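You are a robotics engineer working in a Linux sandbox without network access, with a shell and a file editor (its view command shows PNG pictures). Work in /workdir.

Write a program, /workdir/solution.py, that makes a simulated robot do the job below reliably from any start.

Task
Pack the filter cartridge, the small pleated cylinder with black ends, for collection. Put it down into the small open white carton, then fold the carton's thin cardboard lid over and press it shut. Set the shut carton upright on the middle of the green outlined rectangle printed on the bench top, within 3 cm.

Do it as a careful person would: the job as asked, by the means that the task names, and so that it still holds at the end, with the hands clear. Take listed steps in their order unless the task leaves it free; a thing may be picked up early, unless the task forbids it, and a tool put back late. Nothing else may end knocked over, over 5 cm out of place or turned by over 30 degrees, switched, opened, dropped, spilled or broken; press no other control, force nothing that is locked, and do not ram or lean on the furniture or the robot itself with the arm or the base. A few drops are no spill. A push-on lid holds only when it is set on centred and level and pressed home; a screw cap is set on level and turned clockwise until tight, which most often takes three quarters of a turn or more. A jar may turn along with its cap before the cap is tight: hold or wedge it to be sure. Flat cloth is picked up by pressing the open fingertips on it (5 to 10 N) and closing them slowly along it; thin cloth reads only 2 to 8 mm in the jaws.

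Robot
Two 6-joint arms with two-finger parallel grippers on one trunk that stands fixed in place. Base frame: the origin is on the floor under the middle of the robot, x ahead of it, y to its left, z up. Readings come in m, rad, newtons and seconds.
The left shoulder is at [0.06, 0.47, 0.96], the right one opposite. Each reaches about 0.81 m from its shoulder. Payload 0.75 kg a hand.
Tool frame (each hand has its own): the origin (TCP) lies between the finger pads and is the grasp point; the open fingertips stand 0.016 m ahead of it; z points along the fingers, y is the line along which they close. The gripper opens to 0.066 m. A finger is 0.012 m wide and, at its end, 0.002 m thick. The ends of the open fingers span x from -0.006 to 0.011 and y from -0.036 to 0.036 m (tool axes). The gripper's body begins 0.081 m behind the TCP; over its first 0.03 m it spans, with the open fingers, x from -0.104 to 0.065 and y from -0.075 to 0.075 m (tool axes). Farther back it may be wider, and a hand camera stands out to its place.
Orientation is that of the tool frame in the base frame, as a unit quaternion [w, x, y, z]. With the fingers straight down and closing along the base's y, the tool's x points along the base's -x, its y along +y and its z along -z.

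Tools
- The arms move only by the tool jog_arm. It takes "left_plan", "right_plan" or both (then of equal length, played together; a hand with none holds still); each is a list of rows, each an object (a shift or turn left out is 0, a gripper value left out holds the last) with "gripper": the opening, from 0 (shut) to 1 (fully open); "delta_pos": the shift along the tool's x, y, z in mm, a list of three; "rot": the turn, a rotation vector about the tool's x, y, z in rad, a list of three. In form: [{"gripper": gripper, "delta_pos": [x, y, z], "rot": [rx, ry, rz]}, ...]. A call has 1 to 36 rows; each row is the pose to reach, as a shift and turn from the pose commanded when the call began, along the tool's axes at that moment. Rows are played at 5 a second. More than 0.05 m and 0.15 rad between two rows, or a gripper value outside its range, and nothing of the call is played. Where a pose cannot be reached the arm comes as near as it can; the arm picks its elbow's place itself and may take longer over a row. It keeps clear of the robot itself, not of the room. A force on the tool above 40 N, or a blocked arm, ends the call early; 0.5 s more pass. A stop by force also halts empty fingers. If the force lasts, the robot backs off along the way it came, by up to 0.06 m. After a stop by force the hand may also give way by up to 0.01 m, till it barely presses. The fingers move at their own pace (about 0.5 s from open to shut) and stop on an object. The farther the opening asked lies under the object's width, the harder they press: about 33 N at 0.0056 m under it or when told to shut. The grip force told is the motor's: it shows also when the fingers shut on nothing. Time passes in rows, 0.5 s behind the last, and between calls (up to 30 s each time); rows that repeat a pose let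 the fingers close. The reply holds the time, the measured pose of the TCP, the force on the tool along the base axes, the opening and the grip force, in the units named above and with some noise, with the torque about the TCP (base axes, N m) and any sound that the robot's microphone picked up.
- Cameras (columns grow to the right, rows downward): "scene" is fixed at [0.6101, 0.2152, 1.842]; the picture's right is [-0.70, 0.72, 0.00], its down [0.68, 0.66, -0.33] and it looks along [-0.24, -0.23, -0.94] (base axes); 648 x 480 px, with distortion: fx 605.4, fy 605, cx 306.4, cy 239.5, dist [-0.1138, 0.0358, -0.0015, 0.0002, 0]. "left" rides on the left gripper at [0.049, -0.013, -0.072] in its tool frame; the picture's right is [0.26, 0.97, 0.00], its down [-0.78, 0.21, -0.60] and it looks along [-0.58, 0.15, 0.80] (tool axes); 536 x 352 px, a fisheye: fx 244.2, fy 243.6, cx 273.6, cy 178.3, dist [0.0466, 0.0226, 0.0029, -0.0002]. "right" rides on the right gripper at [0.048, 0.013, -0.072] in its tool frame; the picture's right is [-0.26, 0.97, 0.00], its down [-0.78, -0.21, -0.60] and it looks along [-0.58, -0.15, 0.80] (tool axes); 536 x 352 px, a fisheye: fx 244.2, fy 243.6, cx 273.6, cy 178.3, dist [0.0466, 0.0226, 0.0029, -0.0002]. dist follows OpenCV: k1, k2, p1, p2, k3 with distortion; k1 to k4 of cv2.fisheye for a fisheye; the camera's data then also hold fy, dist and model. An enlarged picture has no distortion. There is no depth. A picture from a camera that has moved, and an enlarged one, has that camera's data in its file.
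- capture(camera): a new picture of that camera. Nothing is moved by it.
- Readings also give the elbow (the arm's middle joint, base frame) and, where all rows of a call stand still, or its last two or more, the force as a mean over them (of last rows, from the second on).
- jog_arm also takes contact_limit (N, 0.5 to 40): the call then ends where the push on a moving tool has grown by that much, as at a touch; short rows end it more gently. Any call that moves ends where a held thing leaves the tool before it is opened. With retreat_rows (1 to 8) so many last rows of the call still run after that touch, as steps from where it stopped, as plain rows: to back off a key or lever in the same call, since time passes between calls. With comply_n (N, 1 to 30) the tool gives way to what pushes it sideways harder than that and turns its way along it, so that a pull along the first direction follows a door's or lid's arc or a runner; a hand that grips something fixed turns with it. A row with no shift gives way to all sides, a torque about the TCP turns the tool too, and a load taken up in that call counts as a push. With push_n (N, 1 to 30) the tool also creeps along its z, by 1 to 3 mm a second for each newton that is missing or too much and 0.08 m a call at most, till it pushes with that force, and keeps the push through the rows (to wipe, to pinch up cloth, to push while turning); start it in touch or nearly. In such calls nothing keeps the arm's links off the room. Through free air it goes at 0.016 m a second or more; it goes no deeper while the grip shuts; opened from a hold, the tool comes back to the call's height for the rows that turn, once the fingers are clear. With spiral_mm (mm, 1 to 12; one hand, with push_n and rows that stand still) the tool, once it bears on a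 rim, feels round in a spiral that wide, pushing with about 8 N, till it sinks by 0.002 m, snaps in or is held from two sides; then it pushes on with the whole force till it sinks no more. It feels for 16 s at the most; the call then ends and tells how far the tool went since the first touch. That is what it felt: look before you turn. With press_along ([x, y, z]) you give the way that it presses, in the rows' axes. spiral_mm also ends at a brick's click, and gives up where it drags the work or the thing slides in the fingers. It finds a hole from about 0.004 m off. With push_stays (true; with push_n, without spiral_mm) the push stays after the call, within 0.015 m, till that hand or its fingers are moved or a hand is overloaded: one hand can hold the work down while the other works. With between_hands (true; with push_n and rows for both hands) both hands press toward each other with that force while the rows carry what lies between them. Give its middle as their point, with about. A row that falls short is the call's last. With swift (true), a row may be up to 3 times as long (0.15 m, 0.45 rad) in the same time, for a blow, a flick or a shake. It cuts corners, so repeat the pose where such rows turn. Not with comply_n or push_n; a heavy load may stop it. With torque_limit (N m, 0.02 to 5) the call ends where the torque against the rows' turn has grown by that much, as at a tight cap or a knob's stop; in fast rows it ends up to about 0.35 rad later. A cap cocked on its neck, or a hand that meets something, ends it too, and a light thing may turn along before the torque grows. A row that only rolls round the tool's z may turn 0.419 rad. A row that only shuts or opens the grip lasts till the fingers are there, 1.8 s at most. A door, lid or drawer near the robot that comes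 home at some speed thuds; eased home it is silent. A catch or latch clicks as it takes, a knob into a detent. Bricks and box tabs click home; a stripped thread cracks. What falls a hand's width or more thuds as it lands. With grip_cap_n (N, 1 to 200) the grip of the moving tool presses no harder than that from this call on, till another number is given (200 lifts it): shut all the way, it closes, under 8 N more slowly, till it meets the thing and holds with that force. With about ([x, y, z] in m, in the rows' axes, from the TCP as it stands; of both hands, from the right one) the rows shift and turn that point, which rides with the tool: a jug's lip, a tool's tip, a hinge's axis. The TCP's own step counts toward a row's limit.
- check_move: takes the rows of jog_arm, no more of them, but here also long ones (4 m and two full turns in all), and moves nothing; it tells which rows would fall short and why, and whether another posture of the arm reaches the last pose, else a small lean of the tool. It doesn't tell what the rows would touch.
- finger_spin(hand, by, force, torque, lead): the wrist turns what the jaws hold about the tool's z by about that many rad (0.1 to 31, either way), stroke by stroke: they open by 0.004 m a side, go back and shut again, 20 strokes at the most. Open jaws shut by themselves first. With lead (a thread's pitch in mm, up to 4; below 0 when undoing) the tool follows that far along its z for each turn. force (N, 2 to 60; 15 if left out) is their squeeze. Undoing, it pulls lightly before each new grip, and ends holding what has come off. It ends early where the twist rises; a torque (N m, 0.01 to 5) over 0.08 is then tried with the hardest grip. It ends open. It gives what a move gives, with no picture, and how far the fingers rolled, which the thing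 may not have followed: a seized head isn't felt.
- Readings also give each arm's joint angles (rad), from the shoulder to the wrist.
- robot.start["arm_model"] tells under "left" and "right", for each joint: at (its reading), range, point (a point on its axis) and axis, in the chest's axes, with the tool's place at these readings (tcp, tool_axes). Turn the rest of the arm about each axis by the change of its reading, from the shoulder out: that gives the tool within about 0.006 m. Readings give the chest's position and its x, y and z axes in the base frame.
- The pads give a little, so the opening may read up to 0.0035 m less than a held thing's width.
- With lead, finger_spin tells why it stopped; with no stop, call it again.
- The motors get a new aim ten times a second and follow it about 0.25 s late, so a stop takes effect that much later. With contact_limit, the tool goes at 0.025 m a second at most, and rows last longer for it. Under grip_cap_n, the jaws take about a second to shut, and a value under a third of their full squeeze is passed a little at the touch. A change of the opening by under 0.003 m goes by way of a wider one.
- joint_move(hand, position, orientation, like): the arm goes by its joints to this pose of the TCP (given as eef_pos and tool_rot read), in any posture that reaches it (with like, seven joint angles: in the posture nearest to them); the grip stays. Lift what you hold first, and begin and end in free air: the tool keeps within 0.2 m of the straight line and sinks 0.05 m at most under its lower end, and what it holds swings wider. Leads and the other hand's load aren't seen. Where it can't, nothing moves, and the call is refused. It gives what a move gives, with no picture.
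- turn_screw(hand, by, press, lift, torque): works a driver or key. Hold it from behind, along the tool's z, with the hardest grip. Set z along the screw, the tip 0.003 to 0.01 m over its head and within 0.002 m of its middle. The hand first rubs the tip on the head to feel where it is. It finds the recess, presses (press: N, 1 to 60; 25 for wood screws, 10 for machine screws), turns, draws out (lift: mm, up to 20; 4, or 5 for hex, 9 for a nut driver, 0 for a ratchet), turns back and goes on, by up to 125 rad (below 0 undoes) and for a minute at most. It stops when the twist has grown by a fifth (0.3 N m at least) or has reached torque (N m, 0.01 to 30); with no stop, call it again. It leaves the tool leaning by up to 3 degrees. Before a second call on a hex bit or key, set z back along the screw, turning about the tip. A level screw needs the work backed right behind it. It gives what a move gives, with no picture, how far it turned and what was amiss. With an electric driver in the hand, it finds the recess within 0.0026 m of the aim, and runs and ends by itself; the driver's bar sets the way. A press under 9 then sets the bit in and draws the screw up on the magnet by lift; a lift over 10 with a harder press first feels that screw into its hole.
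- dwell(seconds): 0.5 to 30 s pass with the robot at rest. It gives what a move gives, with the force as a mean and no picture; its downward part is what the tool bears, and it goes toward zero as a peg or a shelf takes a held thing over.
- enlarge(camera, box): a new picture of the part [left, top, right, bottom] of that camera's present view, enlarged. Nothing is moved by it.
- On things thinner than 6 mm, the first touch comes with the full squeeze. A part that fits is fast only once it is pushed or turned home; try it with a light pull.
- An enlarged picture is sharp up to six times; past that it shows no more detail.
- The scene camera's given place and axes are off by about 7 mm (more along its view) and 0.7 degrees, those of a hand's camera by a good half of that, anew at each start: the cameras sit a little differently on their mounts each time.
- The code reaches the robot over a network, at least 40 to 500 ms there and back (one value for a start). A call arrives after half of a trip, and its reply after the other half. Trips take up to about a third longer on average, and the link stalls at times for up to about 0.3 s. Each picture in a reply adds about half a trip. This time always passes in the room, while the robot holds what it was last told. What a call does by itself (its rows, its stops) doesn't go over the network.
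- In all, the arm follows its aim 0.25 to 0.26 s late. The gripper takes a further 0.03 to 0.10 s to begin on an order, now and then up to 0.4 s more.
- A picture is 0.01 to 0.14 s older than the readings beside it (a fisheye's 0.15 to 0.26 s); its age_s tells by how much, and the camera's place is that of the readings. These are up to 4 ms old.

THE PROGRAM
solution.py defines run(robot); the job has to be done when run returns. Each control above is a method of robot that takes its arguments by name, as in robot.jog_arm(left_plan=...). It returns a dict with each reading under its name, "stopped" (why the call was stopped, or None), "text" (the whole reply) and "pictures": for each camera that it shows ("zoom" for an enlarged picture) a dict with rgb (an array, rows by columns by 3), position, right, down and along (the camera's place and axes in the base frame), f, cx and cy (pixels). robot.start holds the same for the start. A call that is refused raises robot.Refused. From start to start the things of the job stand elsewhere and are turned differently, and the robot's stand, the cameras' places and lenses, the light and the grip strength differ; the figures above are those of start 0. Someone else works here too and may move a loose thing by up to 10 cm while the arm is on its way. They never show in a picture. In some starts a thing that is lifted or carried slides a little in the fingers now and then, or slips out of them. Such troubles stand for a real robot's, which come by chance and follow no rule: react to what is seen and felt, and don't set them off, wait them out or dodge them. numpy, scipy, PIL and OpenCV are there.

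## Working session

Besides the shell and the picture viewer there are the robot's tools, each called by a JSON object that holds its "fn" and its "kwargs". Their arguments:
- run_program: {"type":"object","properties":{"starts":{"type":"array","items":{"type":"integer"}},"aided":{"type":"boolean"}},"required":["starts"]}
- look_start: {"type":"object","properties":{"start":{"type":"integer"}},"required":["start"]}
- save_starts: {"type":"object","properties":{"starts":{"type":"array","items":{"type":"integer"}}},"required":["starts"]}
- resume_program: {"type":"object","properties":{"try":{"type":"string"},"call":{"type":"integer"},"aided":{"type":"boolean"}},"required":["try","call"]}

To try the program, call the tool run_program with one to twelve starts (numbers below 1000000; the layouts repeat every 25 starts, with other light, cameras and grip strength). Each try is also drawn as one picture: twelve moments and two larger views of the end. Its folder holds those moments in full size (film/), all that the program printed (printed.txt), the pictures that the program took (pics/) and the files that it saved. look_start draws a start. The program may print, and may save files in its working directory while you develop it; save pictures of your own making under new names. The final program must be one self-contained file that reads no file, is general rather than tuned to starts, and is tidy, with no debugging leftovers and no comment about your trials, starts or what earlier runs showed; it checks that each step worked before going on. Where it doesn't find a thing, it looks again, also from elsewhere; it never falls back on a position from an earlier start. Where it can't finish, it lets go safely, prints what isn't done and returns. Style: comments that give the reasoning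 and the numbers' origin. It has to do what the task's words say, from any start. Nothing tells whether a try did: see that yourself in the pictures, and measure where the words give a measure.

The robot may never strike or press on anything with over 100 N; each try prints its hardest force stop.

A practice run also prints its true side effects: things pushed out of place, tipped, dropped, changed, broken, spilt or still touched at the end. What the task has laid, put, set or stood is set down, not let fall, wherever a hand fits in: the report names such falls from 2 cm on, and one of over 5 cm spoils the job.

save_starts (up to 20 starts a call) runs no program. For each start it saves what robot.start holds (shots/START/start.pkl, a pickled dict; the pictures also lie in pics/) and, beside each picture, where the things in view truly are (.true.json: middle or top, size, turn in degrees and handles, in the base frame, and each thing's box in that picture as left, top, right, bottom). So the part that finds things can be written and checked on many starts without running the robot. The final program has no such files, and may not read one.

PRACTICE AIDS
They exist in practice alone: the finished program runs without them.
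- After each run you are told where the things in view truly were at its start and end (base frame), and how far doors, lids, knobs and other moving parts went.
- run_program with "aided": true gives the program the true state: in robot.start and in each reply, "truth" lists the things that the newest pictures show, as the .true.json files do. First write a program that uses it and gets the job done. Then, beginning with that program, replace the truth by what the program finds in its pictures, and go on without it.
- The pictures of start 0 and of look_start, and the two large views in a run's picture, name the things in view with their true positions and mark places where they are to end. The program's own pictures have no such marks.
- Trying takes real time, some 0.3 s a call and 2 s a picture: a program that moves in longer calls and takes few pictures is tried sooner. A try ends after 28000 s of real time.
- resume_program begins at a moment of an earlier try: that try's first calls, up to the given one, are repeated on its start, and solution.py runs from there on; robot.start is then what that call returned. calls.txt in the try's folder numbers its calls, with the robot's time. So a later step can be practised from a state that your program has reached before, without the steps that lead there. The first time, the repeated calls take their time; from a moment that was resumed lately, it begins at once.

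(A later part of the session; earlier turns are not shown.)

```bash
cd /workdir/dev; cat p1_base.py p2_vision.py
```

```text
"""Pack the filter cartridge, shut the carton and set it on the green rectangle.

The program works in rounds.  Each round parks the hands, finds carton and
cartridge in the scene camera and does the next step that is still missing, so a
thing that was moved or has slipped is simply met again in the next round:

  1. draw the open carton, by one wall, to a spot that both arms can reach;
  2. stand the cartridge in it;
  3. clamp the carton with the right hand (its crease is stiffer than its hold
     on the bench), fold the lid over and press it shut with the left;
  4. set it down on the middle of the rectangle.

The scene camera is off by a centimetre or two and the arm readings by some
degrees, so every grasp is aimed with the hand's own camera.  Lengths are in
metres; poses are 4x4 matrices in the base frame.
"""
from contextlib import suppress
from functools import lru_cache, partial

import cv2
import numpy as np
from scipy.spatial.transform import Rotation

# ------------------------------------------------------------------ the things
# Sizes were measured on the parts themselves.
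BENCH_Z = 0.93
MARK_SIZE, MARK_LINE = (0.213, 0.164), 0.004    # the rectangle's outer size and its line's width
WORK_X, WORK_Y = (0.2, 0.68), (-0.44, 0.44)     # the stretch that the arms can reach
# Carton frame: origin under its middle, x along it, y toward the hinge.
BOX_X, BOX_Y, BOX_H = 0.045, 0.030, 0.061       # half length, half width, height
WALL, FLOOR = 0.0022, 0.004
LID_LEN, TAB_AT, TAB_DEEP = 0.060, 0.0575, 0.0105
LID_OPEN = 130                                  # degrees: where the crease holds the open lid
# Cartridge frame: origin in the middle of its body, z toward the spigot.
CART_R, CART_HALF, CAP = 0.018, 0.0225, 0.004
SPIGOT_R, SPIGOT_H = 0.007, 0.006

# ------------------------------------------------------------------- the robot
HANDS = ("left", "right")
MAX_OPENING = 0.066
TIP = 0.016                                     # fingertips ahead of the TCP
# Link vectors, from robot.start["arm_model"]; the left arm mirrors the right.
SHOULDER = {"left": np.array([0.06, 0.47, 0.96]), "right": np.array([0.06, -0.47, 0.96])}
MIRROR = {"left": np.array([-1.0, 1, 1, -1, 1, -1]), "right": np.ones(6)}
UPPER_ARM, FOREARM, WRIST_TO_TCP = np.array([0.05955, 0.0, 0.3]), 0.3, 0.1998
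MAX_SPAN = 0.585                                # shoulder to wrist; 0.02 is left for aiming
JOINT_LOW = np.array([-3.054, -1.815, 0.035, -3.054, -1.833, -3.054])
JOINT_HIGH = np.array([3.054, 1.222, 3.107, 3.054, 2.199, 3.054])

UP = np.array([0.0, 0.0, 1.0])
rad = np.radians


class Retry(Exception):
    """A step did not work out; the next round looks again and goes on from there."""


# -------------------------------------------------------------------- geometry
def rot_x(a):
    c, s = np.cos(a), np.sin(a)
    return np.array([[1, 0, 0], [0, c, -s], [0, s, c]])


def rot_y(a):
    c, s = np.cos(a), np.sin(a)
    return np.array([[c, 0, s], [0, 1, 0], [-s, 0, c]])


def rot_z(a):
    c, s = np.cos(a), np.sin(a)
    return np.array([[c, -s, 0], [s, c, 0], [0, 0, 1]])


def rot_of(vector):
    return cv2.Rodrigues(np.asarray(vector, float))[0]


def vector_of(rotation):
    return Rotation.from_matrix(rotation).as_rotvec()


def pose(rotation, position):
    T = np.eye(4)
    T[:3, :3], T[:3, 3] = rotation, position
    return T


def inverse(T):
    return pose(T[:3, :3].T, -T[:3, :3].T @ T[:3, 3])


def apply(T, points):
    return np.asarray(points) @ T[:3, :3].T + T[:3, 3]


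def shifted(T, shift):
    return pose(T[:3, :3], T[:3, 3] + shift)


def blend(A, B, share):
    turn = share * vector_of(A[:3, :3].T @ B[:3, :3])
    return pose(A[:3, :3] @ rot_of(turn), A[:3, 3] + share * (B[:3, 3] - A[:3, 3]))


def between(poses, step, turn):
    """A chain of poses filled in with steps of at most this shift and turn, less the first."""
    chain = []
    for A, B in zip(poses[:-1], poses[1:]):
        distance, angle = gap(A, B)
        count = max(1, int(np.ceil(max(distance / step, angle / turn))))
        chain += [blend(A, B, (i + 1) / count) for i in range(count)]
    return np.array(chain)


def gap(A, B):
    """Distance and angle between two poses."""
    cosine = (np.trace(A[:3, :3].T @ B[:3, :3]) - 1) / 2
    return np.linalg.norm(A[:3, 3] - B[:3, 3]), np.arccos(np.clip(cosine, -1, 1))


def wrap(angle):
    return (angle + np.pi) % (2 * np.pi) - np.pi


def bearing(vector):
    return np.arctan2(vector[1], vector[0])


def unit(vector):
    return vector / (np.linalg.norm(vector, axis=-1, keepdims=True) + 1e-12)


def lean(T):
    """Angle between a thing's own z and the vertical."""
    return np.arccos(np.clip(T[2, 2], -1, 1))


def carton_at(xy, yaw):
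    return pose(rot_z(yaw), [xy[0], xy[1], BENCH_Z])


def standing_at(xy, floor=BENCH_Z):
    return pose(np.eye(3), [xy[0], xy[1], floor + CART_HALF])


def lying_at(xy, spigot_bearing, floor=BENCH_Z):
    return pose(rot_z(spigot_bearing) @ rot_y(np.pi / 2), [xy[0], xy[1], floor + CART_R])


def tool_axes(heading, tilt):
    """Fingers down, then tilted to point toward heading; the camera trails behind."""
    return rot_z(heading) @ rot_y(np.pi - tilt)


def tips_at(axes, point):
    """The tool pose that has the middle of the fingertips at this point."""
    return pose(axes, np.asarray(point) - TIP * axes[:, 2])


def ring(radius, z, count=16):
    angles = np.linspace(0, 2 * np.pi, count, endpoint=False)
    return np.c_[radius * np.cos(angles), radius * np.sin(angles), np.full(count, z)]


def box_points(low, high, spacing=1.0):
    """A lattice that fills a box; with the default spacing, just its corners."""
    axes = [np.linspace(a, b, int(np.ceil((b - a) / spacing)) + 1) for a, b in zip(low, high)]
    return np.stack(np.meshgrid(*axes), -1).reshape(-1, 3)


def box_distance(points, low, high):
    return np.maximum(low - points, points - high).max(axis=-1)


# ---------------------------------------------------------------------- shapes
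def lid_frame(lid):
    """The lid, open by so many degrees: origin on the hinge, -y to the free edge, z outward."""
    return pose(rot_x(-rad(lid)), [0, BOX_Y + 0.0005, BOX_H + 0.001])


def carton_boxes(lid):
    """Floor, walls, lid and tab as (pose in the carton frame, half sizes)."""
    level, w, h = np.eye(3), WALL / 2, BOX_H / 2
    boxes = [(pose(level, [0, 0, FLOOR / 2]), (BOX_X, BOX_Y, FLOOR / 2))]
    for side in (-1, 1):
        boxes.append((pose(level, [side * (BOX_X - w), 0, h]), (w, BOX_Y, h)))
        boxes.append((pose(level, [0, side * (BOX_Y - w), h]), (BOX_X, w, h)))
    if lid is not None:
        hinge = lid_frame(lid)
        boxes.append((hinge @ pose(level, [0, -LID_LEN / 2, 0]), (BOX_X, LID_LEN / 2, 0.001)))
        boxes.append((hinge @ pose(level, [0, -TAB_AT, -TAB_DEEP / 2]), (0.036, 0.0007, TAB_DEEP / 2)))
    return [(frame, np.array(half)) for frame, half in boxes]


# A finger is a wedge.  Its cross-sections in the tool frame: z, x from, x to, thickness.
FINGER = np.array([(-0.081, -0.02, 0.022, 0.021), (-0.056, -0.029, 0.031, 0.021),
                   (-0.039, -0.024, 0.028, 0.021), (-0.004, -0.009, 0.014, 0.011),
                   (TIP, -0.002, 0.009, 0.003)])
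# The rest of the hand, as boxes in the tool frame: finger rail, wrist, the bracket
# that stands out along -x and the hand camera on its stalk along +x.
HAND_BOXES = np.array([[(-0.025, -0.075, -0.111), (0.025, 0.075, -0.081)],
                       [(-0.035, -0.035, -0.22), (0.035, 0.035, -0.111)],
                       [(-0.104, -0.028, -0.14), (-0.035, 0.028, -0.085)],
                       [(0.03, -0.026, -0.1), (0.067, 0.026, -0.068)]])
BODY_POINTS = np.vstack([box_points(low, high, 0.03) for low, high in HAND_BOXES])


def finger_corners(side, opening, sections=FINGER):
    return np.array([[x, side * (opening / 2 + y), z]
                     for z, x0, x1, thick in sections for x in (x0, x1) for y in (0, thick)])


def hand_points(opening):
    return np.vstack([BODY_POINTS, finger_corners(-1, opening), finger_corners(1, opening)])


def distance_to_hand(points, opening):
    """How far points, given in the tool frame, are from the hand; below 0 inside it."""
    x, y, z = np.moveaxis(points, -1, 0)
    x0, x1, thick = (np.interp(z, FINGER[:, 0], column) for column in FINGER.T[1:])
    y = np.abs(y) - opening / 2
    fingers = np.max([x0 - x, x - x1, -y, y - thick, z - TIP, FINGER[0, 0] - z], axis=0)
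    return np.min([fingers] + [box_distance(points, *box) for box in HAND_BOXES], axis=0)


# ------------------------------------------------------------------ kinematics
def forward(hand, q):
    waist = rot_z(q[0])
    forearm = waist @ rot_y(q[1] + q[2])
    axes = forearm @ rot_z(q[3]) @ rot_y(q[4]) @ rot_z(q[5])
    return pose(axes, SHOULDER[hand] + waist @ rot_y(q[1]) @ UPPER_ARM
                + FOREARM * forearm[:, 2] + WRIST_TO_TCP * axes[:, 2])


def wrist_of(hand, T):
    return T[..., :3, 3] - WRIST_TO_TCP * T[..., :3, 2] - SHOULDER[hand]


def joints_for(hand, T):
    """Joint angles for one pose or many, elbow up; beyond its reach the arm is stretched."""
    x, y, z = np.moveaxis(wrist_of(hand, T), -1, 0)
    upper, crook = np.linalg.norm(UPPER_ARM), np.arctan2(UPPER_ARM[0], UPPER_ARM[2])
    span = np.clip(np.sqrt(x * x + y * y + z * z), 0.1, upper + FOREARM - 0.002)
    waist = np.arctan2(y, x)
    rise = np.arctan2(np.hypot(x, y), z) - np.arccos((upper ** 2 + span ** 2 - FOREARM ** 2) / (2 * upper * span))
    bend = np.arccos((span ** 2 - upper ** 2 - FOREARM ** 2) / (2 * upper * FOREARM))
    back = Rotation.from_euler("ZY", np.stack([waist, rise + bend], -1).reshape(-1, 2)).inv().as_matrix()
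    rest = back.reshape(T[..., :3, :3].shape) @ T[..., :3, :3]
    return np.stack([waist, rise - crook, bend + crook, np.arctan2(rest[..., 1, 2], rest[..., 0, 2]),
                     np.arccos(np.clip(rest[..., 2, 2], -1, 1)),
                     np.arctan2(rest[..., 2, 1], -rest[..., 2, 0])], -1)


def strain(hand, T):
    """0 for poses that suit the arm, more near its limits, infinite beyond them.

    The limits: a nearly straight arm, a nearly straight wrist and the joints' ends."""
    q = joints_for(hand, T)
    room = np.stack([(MAX_SPAN - np.linalg.norm(wrist_of(hand, T), axis=-1)) / 0.04,
                     (q[..., 4] - 0.22) / 0.25,
                     (np.minimum(q - JOINT_LOW, JOINT_HIGH - q).min(axis=-1) - 0.1) / 0.3])
    return np.where(room.min(axis=0) < 0, np.inf, np.sum(np.maximum(1 - room, 0) ** 2, axis=0))


def drawn_in(hand, T):
    """The pose, moved level toward the shoulder as far as it takes to be in easy reach."""
    wrist = wrist_of(hand, T)
    excess = np.hypot(*wrist[:2]) - np.sqrt(max((MAX_SPAN - 0.005) ** 2 - wrist[2] ** 2, 0.01))
    return shifted(T, -max(excess, 0) * unit(wrist * [1, 1, 0]))


def raised(q):
    """The arm swung up about its shoulder, which lifts the hand by some 0.12 m."""
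    return q - [0, 0.22, 0, 0, 0, 0]


# -------------------------------------------------------------------- pictures
def bench_grid(cell):
    x, y = np.meshgrid(np.arange(*WORK_X, cell), np.arange(*WORK_Y, cell), indexing="ij")
    return np.dstack([x, y, np.full(x.shape, BENCH_Z)])


class Picture:
    """A picture with its camera model.  correction moves the camera's given place."""

    def __init__(self, data, correction=np.eye(4)):
        self.rgb = data["rgb"].astype(np.float32)
        self.focal = np.array([data["f"], data.get("fy", data["f"])])
        self.centre = np.array([data["cx"], data["cy"]])
        self.model, self.dist = data.get("model"), data.get("dist")
        u, _, v = np.linalg.svd(np.array([data["right"], data["down"], data["along"]]).T)
        self.axes, self.eye = correction[:3, :3] @ u @ v, apply(correction, data["position"])
        self.size = np.array(self.rgb.shape[1::-1])
        self.blocked = np.zeros(self.rgb.shape[:2], np.uint8)
        self.edges = edge_map(self.rgb)
        # Colours are judged against the bench's, so light and colour cast drop out.
        shade = self.rgb / self.bench_colour()
        self.level = shade.mean(axis=2)
        self.tint = np.ptp(shade, axis=2) / (self.level + 0.1)

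    def bench_colour(self):
        pixels = self.project(bench_grid(0.005))
        shown = self.shows(pixels)
        colours = self.sample(self.rgb, pixels)[shown] if shown.sum() > 50 else self.rgb.reshape(-1, 3)
        grey = colours.mean(axis=1)
        return np.median(colours[grey >= np.percentile(grey, 65)], axis=0) + 1

    def project(self, points):
        p = (np.asarray(points, float) - self.eye) @ self.axes
        if self.model == "fisheye":
            off_axis = np.hypot(p[..., 0], p[..., 1]) + 1e-12
            angle = np.arctan2(off_axis, p[..., 2])
            bent = angle * np.polyval([*self.dist[::-1], 1], angle ** 2)
            flat = p[..., :2] * (bent / off_axis)[..., None]
        else:
            flat = p[..., :2] / np.maximum(p[..., 2:], 1e-3)
            if self.model == "radial":
                k1, k2, p1, p2, k3 = self.dist
                x, y = flat[..., 0], flat[..., 1]
                r2 = x * x + y * y
                gain = np.polyval([k3, k2, k1, 1], np.minimum(r2, 1.0))
                flat = np.stack([x * gain + 2 * p1 * x * y + p2 * (r2 + 2 * x * x),
                                 y * gain + 2 * p2 * x * y + p1 * (r2 + 2 * y * y)], -1)
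        return flat * self.focal + self.centre

    def sample(self, image, pixels):
        """Bilinear look-up of an (n, m, 2) array of pixels; zero outside the picture."""
        return cv2.remap(image, np.clip(pixels, -9, 9999).astype(np.float32), None, cv2.INTER_LINEAR)

    def shows(self, pixels):
        """Which pixels lie in the picture and are not left out."""
        inside = np.all((pixels > 1) & (pixels < self.size - 2), axis=-1)
        column, row = np.moveaxis(np.clip(pixels, 0, self.size - 1).astype(int), -1, 0)
        return inside & (self.blocked[row, column] == 0)

    def block(self, bodies):
        """Leave out what these convex bodies hide, and 0.002 m around it."""
        for corners in bodies:
            margin = round(0.002 / self.pixel_size(corners.mean(axis=0)))
            corners = corners[(corners - self.eye) @ self.axes[:, 2] > 0.005]
            if len(corners) >= 3:
                hull = cv2.convexHull(np.clip(self.project(corners), -9000, 9000).round().astype(np.int32))
                cv2.fillConvexPoly(self.blocked, hull, 1)
                cv2.polylines(self.blocked, [hull], True, 1, 2 * margin + 1)
        self.edges[self.blocked > 0] = 0

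    def read(self, image, points):
        """An image's values at those of the points that are in view."""
        pixels = self.project(points)
        return self.sample(image, pixels[None])[0][self.shows(pixels)]

    def keep_only(self, corners):
        """Leave out all but what shows through this convex window."""
        window = np.zeros_like(self.blocked)
        cv2.fillConvexPoly(window, cv2.convexHull(self.project(corners).astype(np.int32)), 1)
        self.blocked[window == 0] = 1
        self.edges[window == 0] = 0

    def pixel_size(self, point):
        return np.linalg.norm(np.asarray(point) - self.eye) / self.focal[0]


class View:
    """What one camera shows at present: the whole picture, and enlargements on request."""

    def __init__(self, robot, camera, correction=np.eye(4)):
        self.robot, self.camera, self.correction, self.ignored = robot, camera, correction, []
        self.whole = Picture(robot.capture(camera=camera)["pictures"][camera], correction)

    def ignore(self, bodies):
        """Convex bodies, given by their corners, that are known to stand in the way."""
        self.ignored += bodies
        self.whole.block(bodies)
        return self

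    def close_up(self, points, margin):
        """Enlarged, and exposed afresh, around these points with a margin in metres."""
        pixels = self.whole.project(points)
        margin = margin / self.whole.pixel_size(points.mean(axis=0))
        low = np.clip(pixels.min(axis=0) - margin, 0, self.whole.size - 40)
        high = np.clip(pixels.max(axis=0) + margin, low + 40, self.whole.size)
        reply = self.robot.enlarge(camera=self.camera, box=[int(v) for v in (*low, *high)])
        picture = Picture(reply["pictures"]["zoom"], self.correction)
        picture.block(self.ignored)
        return picture


def edge_map(rgb):
    """Edges as doubled-angle vectors of length 0 to 1.

    White card on a white bench differs by a few grey levels only, so each edge is
    scaled by its own surroundings: a faint sharp edge counts about as much as a
    bold one, a soft shadow does not."""
    smooth = cv2.GaussianBlur(rgb, (0, 0), 0.9)
    gx = cv2.Sobel(smooth, cv2.CV_32F, 1, 0, scale=0.125)
    gy = cv2.Sobel(smooth, cv2.CV_32F, 0, 1, scale=0.125)
    xx, yy, xy = (gx * gx).mean(2), (gy * gy).mean(2), (gx * gy).mean(2)
    strength = np.sqrt(xx + yy)
    around = cv2.GaussianBlur(strength, (0, 0), 3.0)
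    peak = cv2.dilate(strength, np.ones((5, 5), np.uint8))
    grain = 1.5 * np.percentile(strength, 40) + 0.2
    weight = np.maximum(strength - 0.6 * around, 0) / (np.maximum(peak - 0.6 * around, 0) + grain)
    return np.dstack([xx - yy, 2 * xy]) * (weight / (xx + yy + 1e-6))[..., None]


# ------------------------------------------------- outlines and how they are fitted
def along_lines(lines, spacing):
    points, tangents = [], []
    for a, b in np.asarray(lines, float):
        count = max(2, int(np.linalg.norm(b - a) / spacing))
        points.append(a + np.outer((np.arange(count) + 0.5) / count, b - a))
        tangents.append(np.tile(unit(b - a), (count, 1)))
    return np.vstack(points), np.vstack(tangents)


def rectangle(x, y, z):
    corners = [(x, y, z), (-x, y, z), (-x, -y, z), (x, -y, z)]
    return [(corners[i - 1], corners[i]) for i in range(4)]


def hidden_by(boxes, points, eye):
    """Which points lie behind one of the boxes, seen from the eye."""
    hidden = np.zeros(len(points), bool)
    for frame, half in boxes:
        back = inverse(frame)
        start = apply(back, points)
        way = apply(back, eye) - start + 1e-12
        half = half - 0.0002
        t0, t1 = (-half - start) / way, (half - start) / way
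        hidden |= np.maximum(np.minimum(t0, t1).max(1), 0) < np.minimum(np.maximum(t0, t1).min(1), 1)
    return hidden


@lru_cache(maxsize=None)
def carton_outline(lid):
    """The carton's edges as a function of the eye's place in its frame; lid None: body only."""
    lines = rectangle(BOX_X, BOX_Y, BOX_H) + rectangle(BOX_X - WALL, BOX_Y - WALL, BOX_H)
    lines += rectangle(BOX_X, BOX_Y, 0)
    lines += [(corner, (*corner[:2], BOX_H)) for corner, _ in rectangle(BOX_X, BOX_Y, 0)]
    if lid is not None:
        card = [(-BOX_X, 0, 0), (-BOX_X, -LID_LEN, 0), (BOX_X, -LID_LEN, 0), (BOX_X, 0, 0)]
        tab = [(-0.04, -TAB_AT, -0.001), (-0.033, -TAB_AT, -TAB_DEEP),
               (0.033, -TAB_AT, -TAB_DEEP), (0.04, -TAB_AT, -0.001)]
        for chain in (np.add(card + card[:1], 0.001 * UP), np.add(card, -0.001 * UP), tab):
            chain = apply(lid_frame(lid), chain)
            lines += list(zip(chain[:-1], chain[1:]))
    points, tangents = along_lines(lines, 0.003)
    boxes = carton_boxes(lid)

    def outline(eye):
        seen = ~hidden_by(boxes, points, eye)
        return points[seen], tangents[seen]
    return outline


def cartridge_outline(eye):
    """The rims of both black caps and of the spigot that face the eye."""
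    outward = ring(1, 0, 40)
    around = np.cross(UP, outward)
    points, tangents = [], []
    for radius, z, faces in ((CART_R, CART_HALF, 1), (CART_R, CART_HALF - CAP, 0),
                             (CART_R, CAP - CART_HALF, 0), (CART_R, -CART_HALF, -1),
                             (SPIGOT_R, CART_HALF + SPIGOT_H, 1)):
        rim = radius * outward + z * UP
        seen = (np.sum((eye - rim) * outward, axis=1) > 0) | (faces * (eye[2] - z) > 0)
        if radius < CART_R:
            seen &= (np.arange(len(rim)) % 2 == 0) & (eye[2] > -0.3 * np.hypot(*eye[:2]))
        points.append(rim[seen])
        tangents.append(around[seen])
    spread = np.arccos(min(1.0, CART_R / np.hypot(*eye[:2])))
    if spread > 0.3:                              # the two flanks, where they show
        sides = [rot_z(bearing(eye) + s * spread)[:, 0] for s in (-1, 1)]
        flanks = [along_lines([(CART_R * s - CART_HALF * UP, CART_R * s + CART_HALF * UP) for s in sides], 0.005)]
        if eye[2] > -0.1 * np.hypot(*eye[:2]):
            flanks.append(along_lines([(SPIGOT_R * s + CART_HALF * UP, SPIGOT_R * s + (CART_HALF + SPIGOT_H) * UP)
                                       for s in sides], 0.002))
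        points += [flank[0] for flank in flanks]
        tangents += [flank[1] for flank in flanks]
    return np.vstack(points), np.vstack(tangents)


def mark_border(inset):
    return rectangle(*(np.array(MARK_SIZE) / 2 - inset), 0)


def mark_outline(eye):
    return along_lines(mark_border(0) + mark_border(MARK_LINE), 0.006)


def fingers_outline(eye):
    """The wide-open fingers as their camera sees them: three edges of the tip, three of the window."""
    lines = np.array([[(-0.0004, 0.0328, TIP), (-0.0147, 0.0367, -0.024)],
                      [(-0.0004, 0.0328, TIP), (0.009, 0.0328, TIP)],
                      [(0.009, 0.0359, TIP), (0.013, 0.0443, -0.004)],
                      [(0.0029, 0.0349, -0.0018), (-0.0159, 0.0398, -0.0557)],
                      [(0.0029, 0.0349, -0.0018), (0.0119, 0.0387, -0.0443)],
                      [(-0.0159, 0.0398, -0.0557), (0.0196, 0.0405, -0.0555)]])
    return along_lines([*lines, *(lines * [1, -1, 1])], 0.002)


def place_outline(picture, outline, T):
    """An outline's points in the base frame, their pixels, normals and weights."""
    points, tangents = outline(apply(inverse(T), picture.eye))
    points, tangents = apply(T, points), tangents @ T[:3, :3].T
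    pixels = picture.project(points)
    along = unit(picture.project(points + 1e-4 * tangents) - pixels)
    # An edge seen end-on is short in the picture and counts for less.
    weights = np.linalg.norm(np.cross(unit(points - picture.eye), tangents), axis=1)
    return points, pixels, along[:, ::-1] * [1, -1], weights


def response(picture, edges, pixels, normals):
    """How strongly an edge with these (n) normals shows at these (n, m) pixels."""
    found = picture.sample(edges, pixels)
    x, y = normals[:, :1], normals[:, 1:]
    return found[..., 0] * (x * x - y * y) + found[..., 1] * 2 * x * y


def match(picture, outline, T):
    """The share of the outline that lies on edges, 0 to 1."""
    _, pixels, normals, weights = place_outline(picture, outline, T)
    if not len(pixels):
        return 0.0
    taps = pixels[:, None] + normals[:, None] * np.array([-0.8, 0, 0.8])[:, None]
    found = response(picture, picture.edges, taps, normals).max(1)
    shown = weights * picture.shows(pixels)
    # Too little in view is no match: at least half of the outline is counted.
    return float(found @ shown / max(shown.sum(), 0.5 * weights.sum(), 1e-6))


def refine(picture, outline, T, shift_sd, turn_sd, expected=None):
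    """Pull an outline onto the edges within 0.003 m, ever more narrowly.

    shift_sd and turn_sd tell how far it may stray from the expected pose, along the base axes."""
    start = T if expected is None else expected
    prior = 1 / np.concatenate([np.broadcast_to(shift_sd, 3), np.broadcast_to(turn_sd, 3)]) ** 2
    taps = np.linspace(-2.5, 2.5, 21)
    for width in np.geomspace(max(1.5, 0.003 / picture.pixel_size(T[:3, 3])), 1.0, 9):
        points, pixels, normals, weights = place_outline(picture, outline, T)
        if len(points) < 6:
            break
        across = pixels[:, None] + normals[:, None] * (width * taps)[:, None]
        pull = np.maximum(response(picture, picture.edges, across, normals), 0) ** 2 * np.exp(-taps ** 2 / 2)
        offset = width * (pull @ taps) / (pull.sum(1) + 1e-6)
        weights = weights * np.sqrt(pull.max(1)) * picture.shows(pixels) / (4 * width ** 2)
        slope = np.stack([np.sum((picture.project(points + 1e-5 * axis) - pixels) * normals, 1)
                          for axis in np.eye(3)], 1) / 1e-5
        jacobian = np.c_[slope, np.cross(points - T[:3, 3], slope)]
        strayed = np.r_[T[:3, 3] - start[:3, 3], vector_of(T[:3, :3] @ start[:3, :3].T)]
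        step = np.linalg.solve(jacobian.T * weights @ jacobian + np.diag(prior),
                               1.3 * jacobian.T @ (weights * offset) - prior * strayed)
        T = pose(rot_of(step[3:]) @ T[:3, :3], T[:3, 3] + step[:3])
    return T


def search(picture, outline, T, span, turns, count=8, step=0.003):
    """The best few distinct poses on a grid of shifts (+-span) and turns around T."""
    axes = [np.arange(-int(s / step), int(s / step) + 1) * step for s in span]
    shifts = np.stack(np.meshgrid(*axes), -1).reshape(-1, 3)
    edges = cv2.GaussianBlur(picture.edges, (0, 0), max(0.7, 0.45 * step / picture.pixel_size(T[:3, 3])))
    scores, turned = [], [pose(rot_of(turn) @ T[:3, :3], T[:3, 3]) for turn in turns]
    for U in turned:
        points, _, normals, weights = place_outline(picture, outline, U)
        every = slice(0, None, 1 + len(points) // 130)
        pixels = picture.project(points[every, None] + shifts)
        scores.append(weights[every] @ response(picture, edges, pixels, normals[every])
                      / (weights[every].sum() + 1e-6))
    scores, found = np.array(scores), []
    for _ in range(count):
        turn, shift = np.unravel_index(scores.argmax(), scores.shape)
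        found.append(shifted(turned[turn], shifts[shift]))
        scores[:, np.linalg.norm(shifts - shifts[shift], axis=1) < 1.6 * step] = -1
    return found


def best_fit(picture, outline, guesses, shift_sd, turn_sd, expected=None):
    """Refine each guess; the best as (match, pose).  Far from an expected pose it has to match better."""
    def merit(fit):
        strayed = 0 if expected is None else (fit[1] - expected)[:3, 3] / shift_sd
        return fit[0] - 0.012 * np.sum(np.square(strayed))
    fits = [refine(picture, outline, T, shift_sd, turn_sd, expected) for T in guesses]
    return max(((match(picture, outline, T), T) for T in fits), key=merit)
```

```bash
cd /workdir/dev; cat p3_scene.py
```

```text
# -------------------------------------------------------------- finding things
# How far a fit may stray in the scene camera: a thing stands level on the bench.
ON_BENCH = ((0.01, 0.01, 0.003), (0.005, 0.005, 0.1))
CELL = 0.0025                                   # of the views from straight above


def turns_about_z(degrees):
    return [angle * UP for angle in rad(degrees)]


def share(flags):
    return float(np.mean(flags)) if len(flags) else 0.0


class Carton:
    name, least_match, turns = "carton", 0.42, (-5, 0, 5)
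    body = np.array([(-BOX_X, -BOX_Y, 0), (BOX_X, BOX_Y, BOX_H)])

    def __init__(self, T, lid):
        self.pose, self.lid, self.outline = T, lid, carton_outline(lid)
        parts = [apply(T @ frame, box_points(-half, half, 0.008)) for frame, half in carton_boxes(lid)]
        self.points = np.vstack(parts[1:])
        self.convex_parts = [np.vstack(parts[:5]), *parts[5:]]

    def distance(self, points):
        """From the body to points in its own frame."""
        return box_distance(points, *self.body)

    def contains(self, point):
        return self.distance(apply(inverse(self.pose), point)) < 0.005


class Cartridge:
    name, least_match, turns = "cartridge", 0.4, (0,)
    body = np.array([(-CART_R, -CART_R, -CART_HALF), (CART_R, CART_R, CART_HALF + SPIGOT_H)])

    def __init__(self, T):
        self.pose, self.outline, self.standing = T, cartridge_outline, lean(T) < 0.7
        rims = [ring(CART_R, z) for z in np.linspace(-CART_HALF, CART_HALF, 5)]
        self.points = apply(T, np.vstack(rims + [ring(SPIGOT_R, CART_HALF + SPIGOT_H, 6)]))
        self.convex_parts = [self.points]

    def distance(self, points):
        return np.maximum(box_distance(points, *self.body), np.linalg.norm(points[..., :2], axis=-1) - CART_R)


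def mouth_points(T):
    """A lattice over the opening of a carton, just within its rim."""
    return apply(T, box_points((-0.041, -0.026, BOX_H), (0.041, 0.026, BOX_H), 0.004))


def looks_like_carton(picture, T):
    """0 to 1: colourless, and mostly not black, though the inside is in deep shade."""
    points = mouth_points(T)
    pale = (picture.read(picture.tint, points) < 0.22) & (picture.read(picture.level, points) > 0.2)
    return min(1.0, share(pale) / 0.6)


def carton_proof(picture, carton):
    """0 to 1.  Corners of the bench, the print and the trays match two sides well, so the other two count."""
    def side(number, eye):
        points, tangents = carton.outline(eye)
        chosen = np.round(np.arctan2(points[:, 1] / BOX_Y, points[:, 0] / BOX_X) / (np.pi / 2)) % 4 == number
        return points[chosen], tangents[chosen]
    scores = sorted(match(picture, partial(side, number), carton.pose) for number in range(4))
    return np.mean(scores[:2]) * looks_like_carton(picture, carton.pose)


def looks_like_cartridge(picture, T):
    """0 to 1: black caps, much lighter pleats between them, and bench on at least some sides."""
    def blackness(points):
        pixels = picture.project(apply(T, points))[None]
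        dark = np.clip((0.75 - picture.sample(picture.level, pixels)) / 0.2, 0, 1)
        return share((dark * (picture.sample(picture.tint, pixels) < 0.3) * picture.shows(pixels))[0])
    eye = apply(inverse(T), picture.eye)
    slant, near = abs(unit(eye)[2]), np.sign(eye[2]) * UP
    facing = ring(CART_R, 0, 32)
    facing = facing[unit(facing) @ unit(eye * [1, 1, 0]) > 0.6]
    band = (CART_HALF - CAP / 2) * near
    score = blackness(ring(0.7 * CART_R, 0) + CART_HALF * near if slant > 0.35 else facing + band)
    if slant < 0.65:                              # else the flank is too foreshortened to judge
        pleats, cap = (share(picture.read(picture.level, apply(T, part))) for part in (facing, facing - band))
        score *= min(1.0, blackness(facing - band) / 0.5) * np.clip((pleats / (cap + 0.02) - 1) / 0.3, 0, 1)
    around = T[:3, 3] + ring(0.042, 0)
    bench = share((picture.read(picture.level, around) > 0.55) & (picture.read(picture.tint, around) < 0.22))
    return score * min(1.0, bench / 0.35)


def sweep(picture, outline, looks_right, T, turns):
    """Likely poses for a thing, posed like T, all over the bench; the best first."""
    tile, fits = 0.04, []
    for x in np.arange(WORK_X[0] + tile, WORK_X[1], 2 * tile):
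        for y in np.arange(WORK_Y[0] + tile, WORK_Y[1], 2 * tile):
            middle = pose(T[:3, :3], [x, y, T[2, 3]])
            if not picture.shows(picture.project(middle[:3, 3] + ring(tile, 0, 4))).any():
                continue
            for guess in search(picture, outline, middle, (tile, tile, 0), turns, count=2, step=0.004):
                if looks_right(picture, guess) > 0.2:
                    score, fit = best_fit(picture, outline, [guess], *ON_BENCH)
                    fits.append((score * looks_right(picture, fit), fit))
    distinct = []
    for _, fit in sorted(fits, key=lambda entry: -entry[0]):
        if all(gap(fit, other)[0] > 0.03 for other in distinct):
            distinct.append(fit)
    return distinct


def evidence(picture, outline, T):
    """Like match, but summed, so that outlines of different lengths can be compared.
    A line laid at random scores about 0.2."""
    return (match(picture, outline, T) - 0.2) * place_outline(picture, outline, T)[3].sum()


def fit_lid(picture, poses, lids, likely, leeway):
    """Of these carton poses and lid angles the pair that explains most, as a Carton.

    Seen along its edge's arc the lid looks alike at many angles; then the likely one wins."""
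    def explains(option):
        return evidence(picture, carton_outline(option[1]), option[0]) * (1.1 if option[1] == likely else 1)
    options = sorted(((T, lid) for T in poses for lid in lids), key=explains)[-4:]
    return Carton(*max(((refine(picture, carton_outline(lid), T, *leeway), lid) for T, lid in options), key=explains))


def fit_carton(view, guess, likely_lid):
    """The carton near a guess, either way round and with its lid at any angle.

    The open lid looks much like a shut carton, so the search reaches a lid's length."""
    picture = view.close_up(guess[:3, 3] + ring(0.11, BOX_H), 0.03)
    body = carton_outline(None)
    guesses = search(picture, body, guess, (0.07, 0.07, 0), turns_about_z([-10, -5, 0, 5, 10]), count=5, step=0.002)
    poses = [refine(picture, body, T, *ON_BENCH) @ pose(rot_z(turn), 0) for T in guesses for turn in (0, np.pi)]
    seen = fit_lid(picture, poses, range(0, 151, 5), likely_lid, ON_BENCH)
    return carton_proof(picture, seen), Carton(carton_at(seen.pose[:2, 3], bearing(seen.pose[:3, 0])), seen.lid)


def fit_cartridge(picture, middle, span, floor, plausible):
    """The cartridge, standing or lying, near a point: (match, Cartridge).

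    plausible(T), 0 to 1, weeds out the many fits that the pleats' own edges allow."""
    guesses = search(picture, cartridge_outline, standing_at(middle, floor), (span, span, 0), [0 * UP],
                     count=4, step=0.002)
    for turns in np.arange(0, 180, 7.5).reshape(8, 3):
        guesses += search(picture, cartridge_outline, lying_at(middle, 0, floor), (span, span, 0),
                          turns_about_z(turns), count=4, step=0.002)
    fits = [refine(picture, cartridge_outline, T, *ON_BENCH) for T in guesses if plausible(T) > 0.1]
    if not fits:
        return 0.0, Cartridge(guesses[0])
    score, T = max(((match(picture, cartridge_outline, T) * plausible(T), T) for T in fits), key=lambda fit: fit[0])
    if lean(T) < 0.7:
        return score, Cartridge(standing_at(T[:2, 3], floor))
    # Only the spigot tells one end from the other.
    T = max((T, T @ pose(rot_x(np.pi), 0)), key=partial(evidence, picture, cartridge_outline))
    return match(picture, cartridge_outline, T) * plausible(T), Cartridge(lying_at(T[:2, 3], bearing(T[:3, 2]), floor))


def best_of(fits, sure, least, missed):
    """The first fit that leaves no doubt, else the best one if it will do, else None.

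    A fit counts for less each time that a hand has looked for it in vain."""
    best = (least, None)
    for score, thing in fits:
        score -= 0.08 * sum(gap(thing.pose, T)[0] < 0.015 for T in missed)
        best = max(best, (score, thing), key=lambda entry: entry[0])
        if best[0] > sure:
            break
    return best[1]


def find_carton(view, expected, likely_lid, missed):
    """True fits score 0.45 and more; others up to 0.34."""
    def fits():
        if expected is not None:
            yield fit_carton(view, expected, likely_lid)
        for lid, turns in ((likely_lid, 360), (None, 180)):
            guesses = sweep(view.whole, carton_outline(lid), looks_like_carton, carton_at((0, 0), 0),
                            turns_about_z(np.arange(0, turns, 9)))
            for guess in sorted(guesses[:12], key=lambda T: -carton_proof(view.whole, Carton(T, lid)))[:3]:
                yield fit_carton(view, guess, likely_lid)
    return best_of(fits(), 0.44, 0.36, missed)


def find_inside(view, carton):
    """The cartridge in the open carton, by the edges that show through its mouth.

    True fits score 0.5 and more; the corners of an empty carton up to 0.4."""
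    def within_walls(T):
        return carton.distance(apply(inverse(carton.pose), Cartridge(T).points)).max() < 0.003
    picture = view.close_up(mouth_points(carton.pose), 0.01)
    picture.keep_only(mouth_points(carton.pose))
    score, cartridge = fit_cartridge(picture, carton.pose[:2, 3], 0.026, BENCH_Z + FLOOR, within_walls)
    return cartridge if score > 0.45 else None


def find_cartridge(view, carton, expected, missed):
    """The cartridge on the bench.  True fits score 0.5 and more; others up to 0.35."""
    def fit(guess):
        picture = view.close_up(guess[:3, 3] + ring(0.03, 0), 0.03)
        reach = np.linalg.norm(guess[:3, 3] - picture.eye)
        picture.block(part for part in carton.convex_parts if np.linalg.norm(part.mean(axis=0) - picture.eye) < reach)
        return fit_cartridge(picture, guess[:2, 3], 0.016, BENCH_Z, partial(looks_like_cartridge, picture))

    def fits():
        if expected is not None:
            yield fit(expected)
        for T, turns in ((standing_at((0, 0)), [0]), (lying_at((0, 0), 0), np.arange(0, 180, 15))):
            for guess in sweep(view.whole, cartridge_outline, looks_like_cartridge, T, turns_about_z(turns))[:3]:
                if not carton.contains(guess[:3, 3]):
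                    yield fit(guess)
    return best_of(fits(), 0.5, 0.42, missed)


def find_mark(picture):
    """The green rectangle's pose, or None: thin green lines with bench on both sides."""
    red, green, blue = np.moveaxis(picture.rgb, 2, 0)
    greenness = cv2.GaussianBlur((2 * green - red - blue) / (red + green + blue + 30), (0, 0), 0.7)
    grid = bench_grid(CELL)
    pixels = picture.project(grid)
    lines = cv2.morphologyEx(picture.sample(greenness, pixels), cv2.MORPH_TOPHAT, np.ones((5, 5)))
    lines = cv2.GaussianBlur(np.minimum(lines / 0.03, 1), (0, 0), 1.0)
    pale = (picture.sample(picture.tint, pixels) < 0.2) & (picture.sample(picture.level, pixels) > 0.5)
    pale = cv2.blur(pale.astype(np.float32), (55, 55))
    border = along_lines(mark_border(MARK_LINE / 2), CELL)[0]
    found = []
    for yaw in rad(np.arange(0, 180, 2)):
        rows, columns = np.round(border @ rot_z(yaw).T / CELL + 60).astype(int).T[:2]
        stencil = np.zeros((121, 121), np.float32)
        np.add.at(stencil, (rows, columns), 1 / len(border))
        scores = pale * cv2.filter2D(lines, -1, stencil, borderType=cv2.BORDER_CONSTANT)
        found.append((scores.max(), pose(rot_z(yaw), grid.reshape(-1, 3)[scores.argmax()])))
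    guess = max(found, key=lambda entry: entry[0])[1]
    score, mark = best_fit(picture, mark_outline, [guess], *ON_BENCH)
    return mark if score > 0.4 else None


class Bench:
    """A map of the bench top: how far each spot is from its edge and from other things.

    The rectangle is printed in the bench's near right corner, so its own borders
    are taken as the edge."""

    def __init__(self, picture, mark, things):
        grid = bench_grid(CELL)
        pixels = picture.project(grid)
        level, tint = picture.sample(picture.level, pixels), picture.sample(picture.tint, pixels)
        # Bare bench is bench-coloured and smooth; the shadows on it are soft.
        rough = cv2.morphologyEx(cv2.GaussianBlur(level, (0, 0), 0.7), cv2.MORPH_GRADIENT, np.ones((3, 3)))
        taken = (level < 0.45) | (tint > 0.2) | (rough > 0.065)
        # The print is flat, and carton and cartridge are known in 3D: none goes on the map.
        known = np.zeros(picture.level.shape, np.float32)
        print_corners = apply(mark, [corner for corner, _ in mark_border(0)])
        for corners in (print_corners, *(thing.points for thing in things)):
            cv2.fillConvexPoly(known, cv2.convexHull(picture.project(corners).astype(np.int32)), 1)
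        known = cv2.dilate(picture.sample(known, pixels), np.ones((13, 13))) > 0
        self.to_edge = np.min(grid[..., :2] - print_corners[:, :2].min(axis=0), axis=2)
        taken = (np.where(known, tint > 0.5, taken) & (self.to_edge > 0)).astype(np.uint8)
        taken = cv2.morphologyEx(taken, cv2.MORPH_CLOSE, np.ones((5, 5)))
        taken = cv2.morphologyEx(taken, cv2.MORPH_OPEN, np.ones((9, 9)))
        self.to_things = CELL * cv2.distanceTransform(1 - taken, cv2.DIST_L2, 5)

    @staticmethod
    def at(table, points):
        cells = np.round((points[..., :2] - [WORK_X[0], WORK_Y[0]]) / CELL).astype(int)
        rows, columns = np.moveaxis(np.clip(cells, 0, np.subtract(table.shape, 1)), -1, 0)
        return table[rows, columns]

    def spots(self, room):
        """Places for a thing that needs this much room around its middle."""
        grid = bench_grid(0.02).reshape(-1, 3)
        return grid[(self.at(self.to_edge, grid) > room - 0.02) & (self.at(self.to_things, grid) > room)]
```

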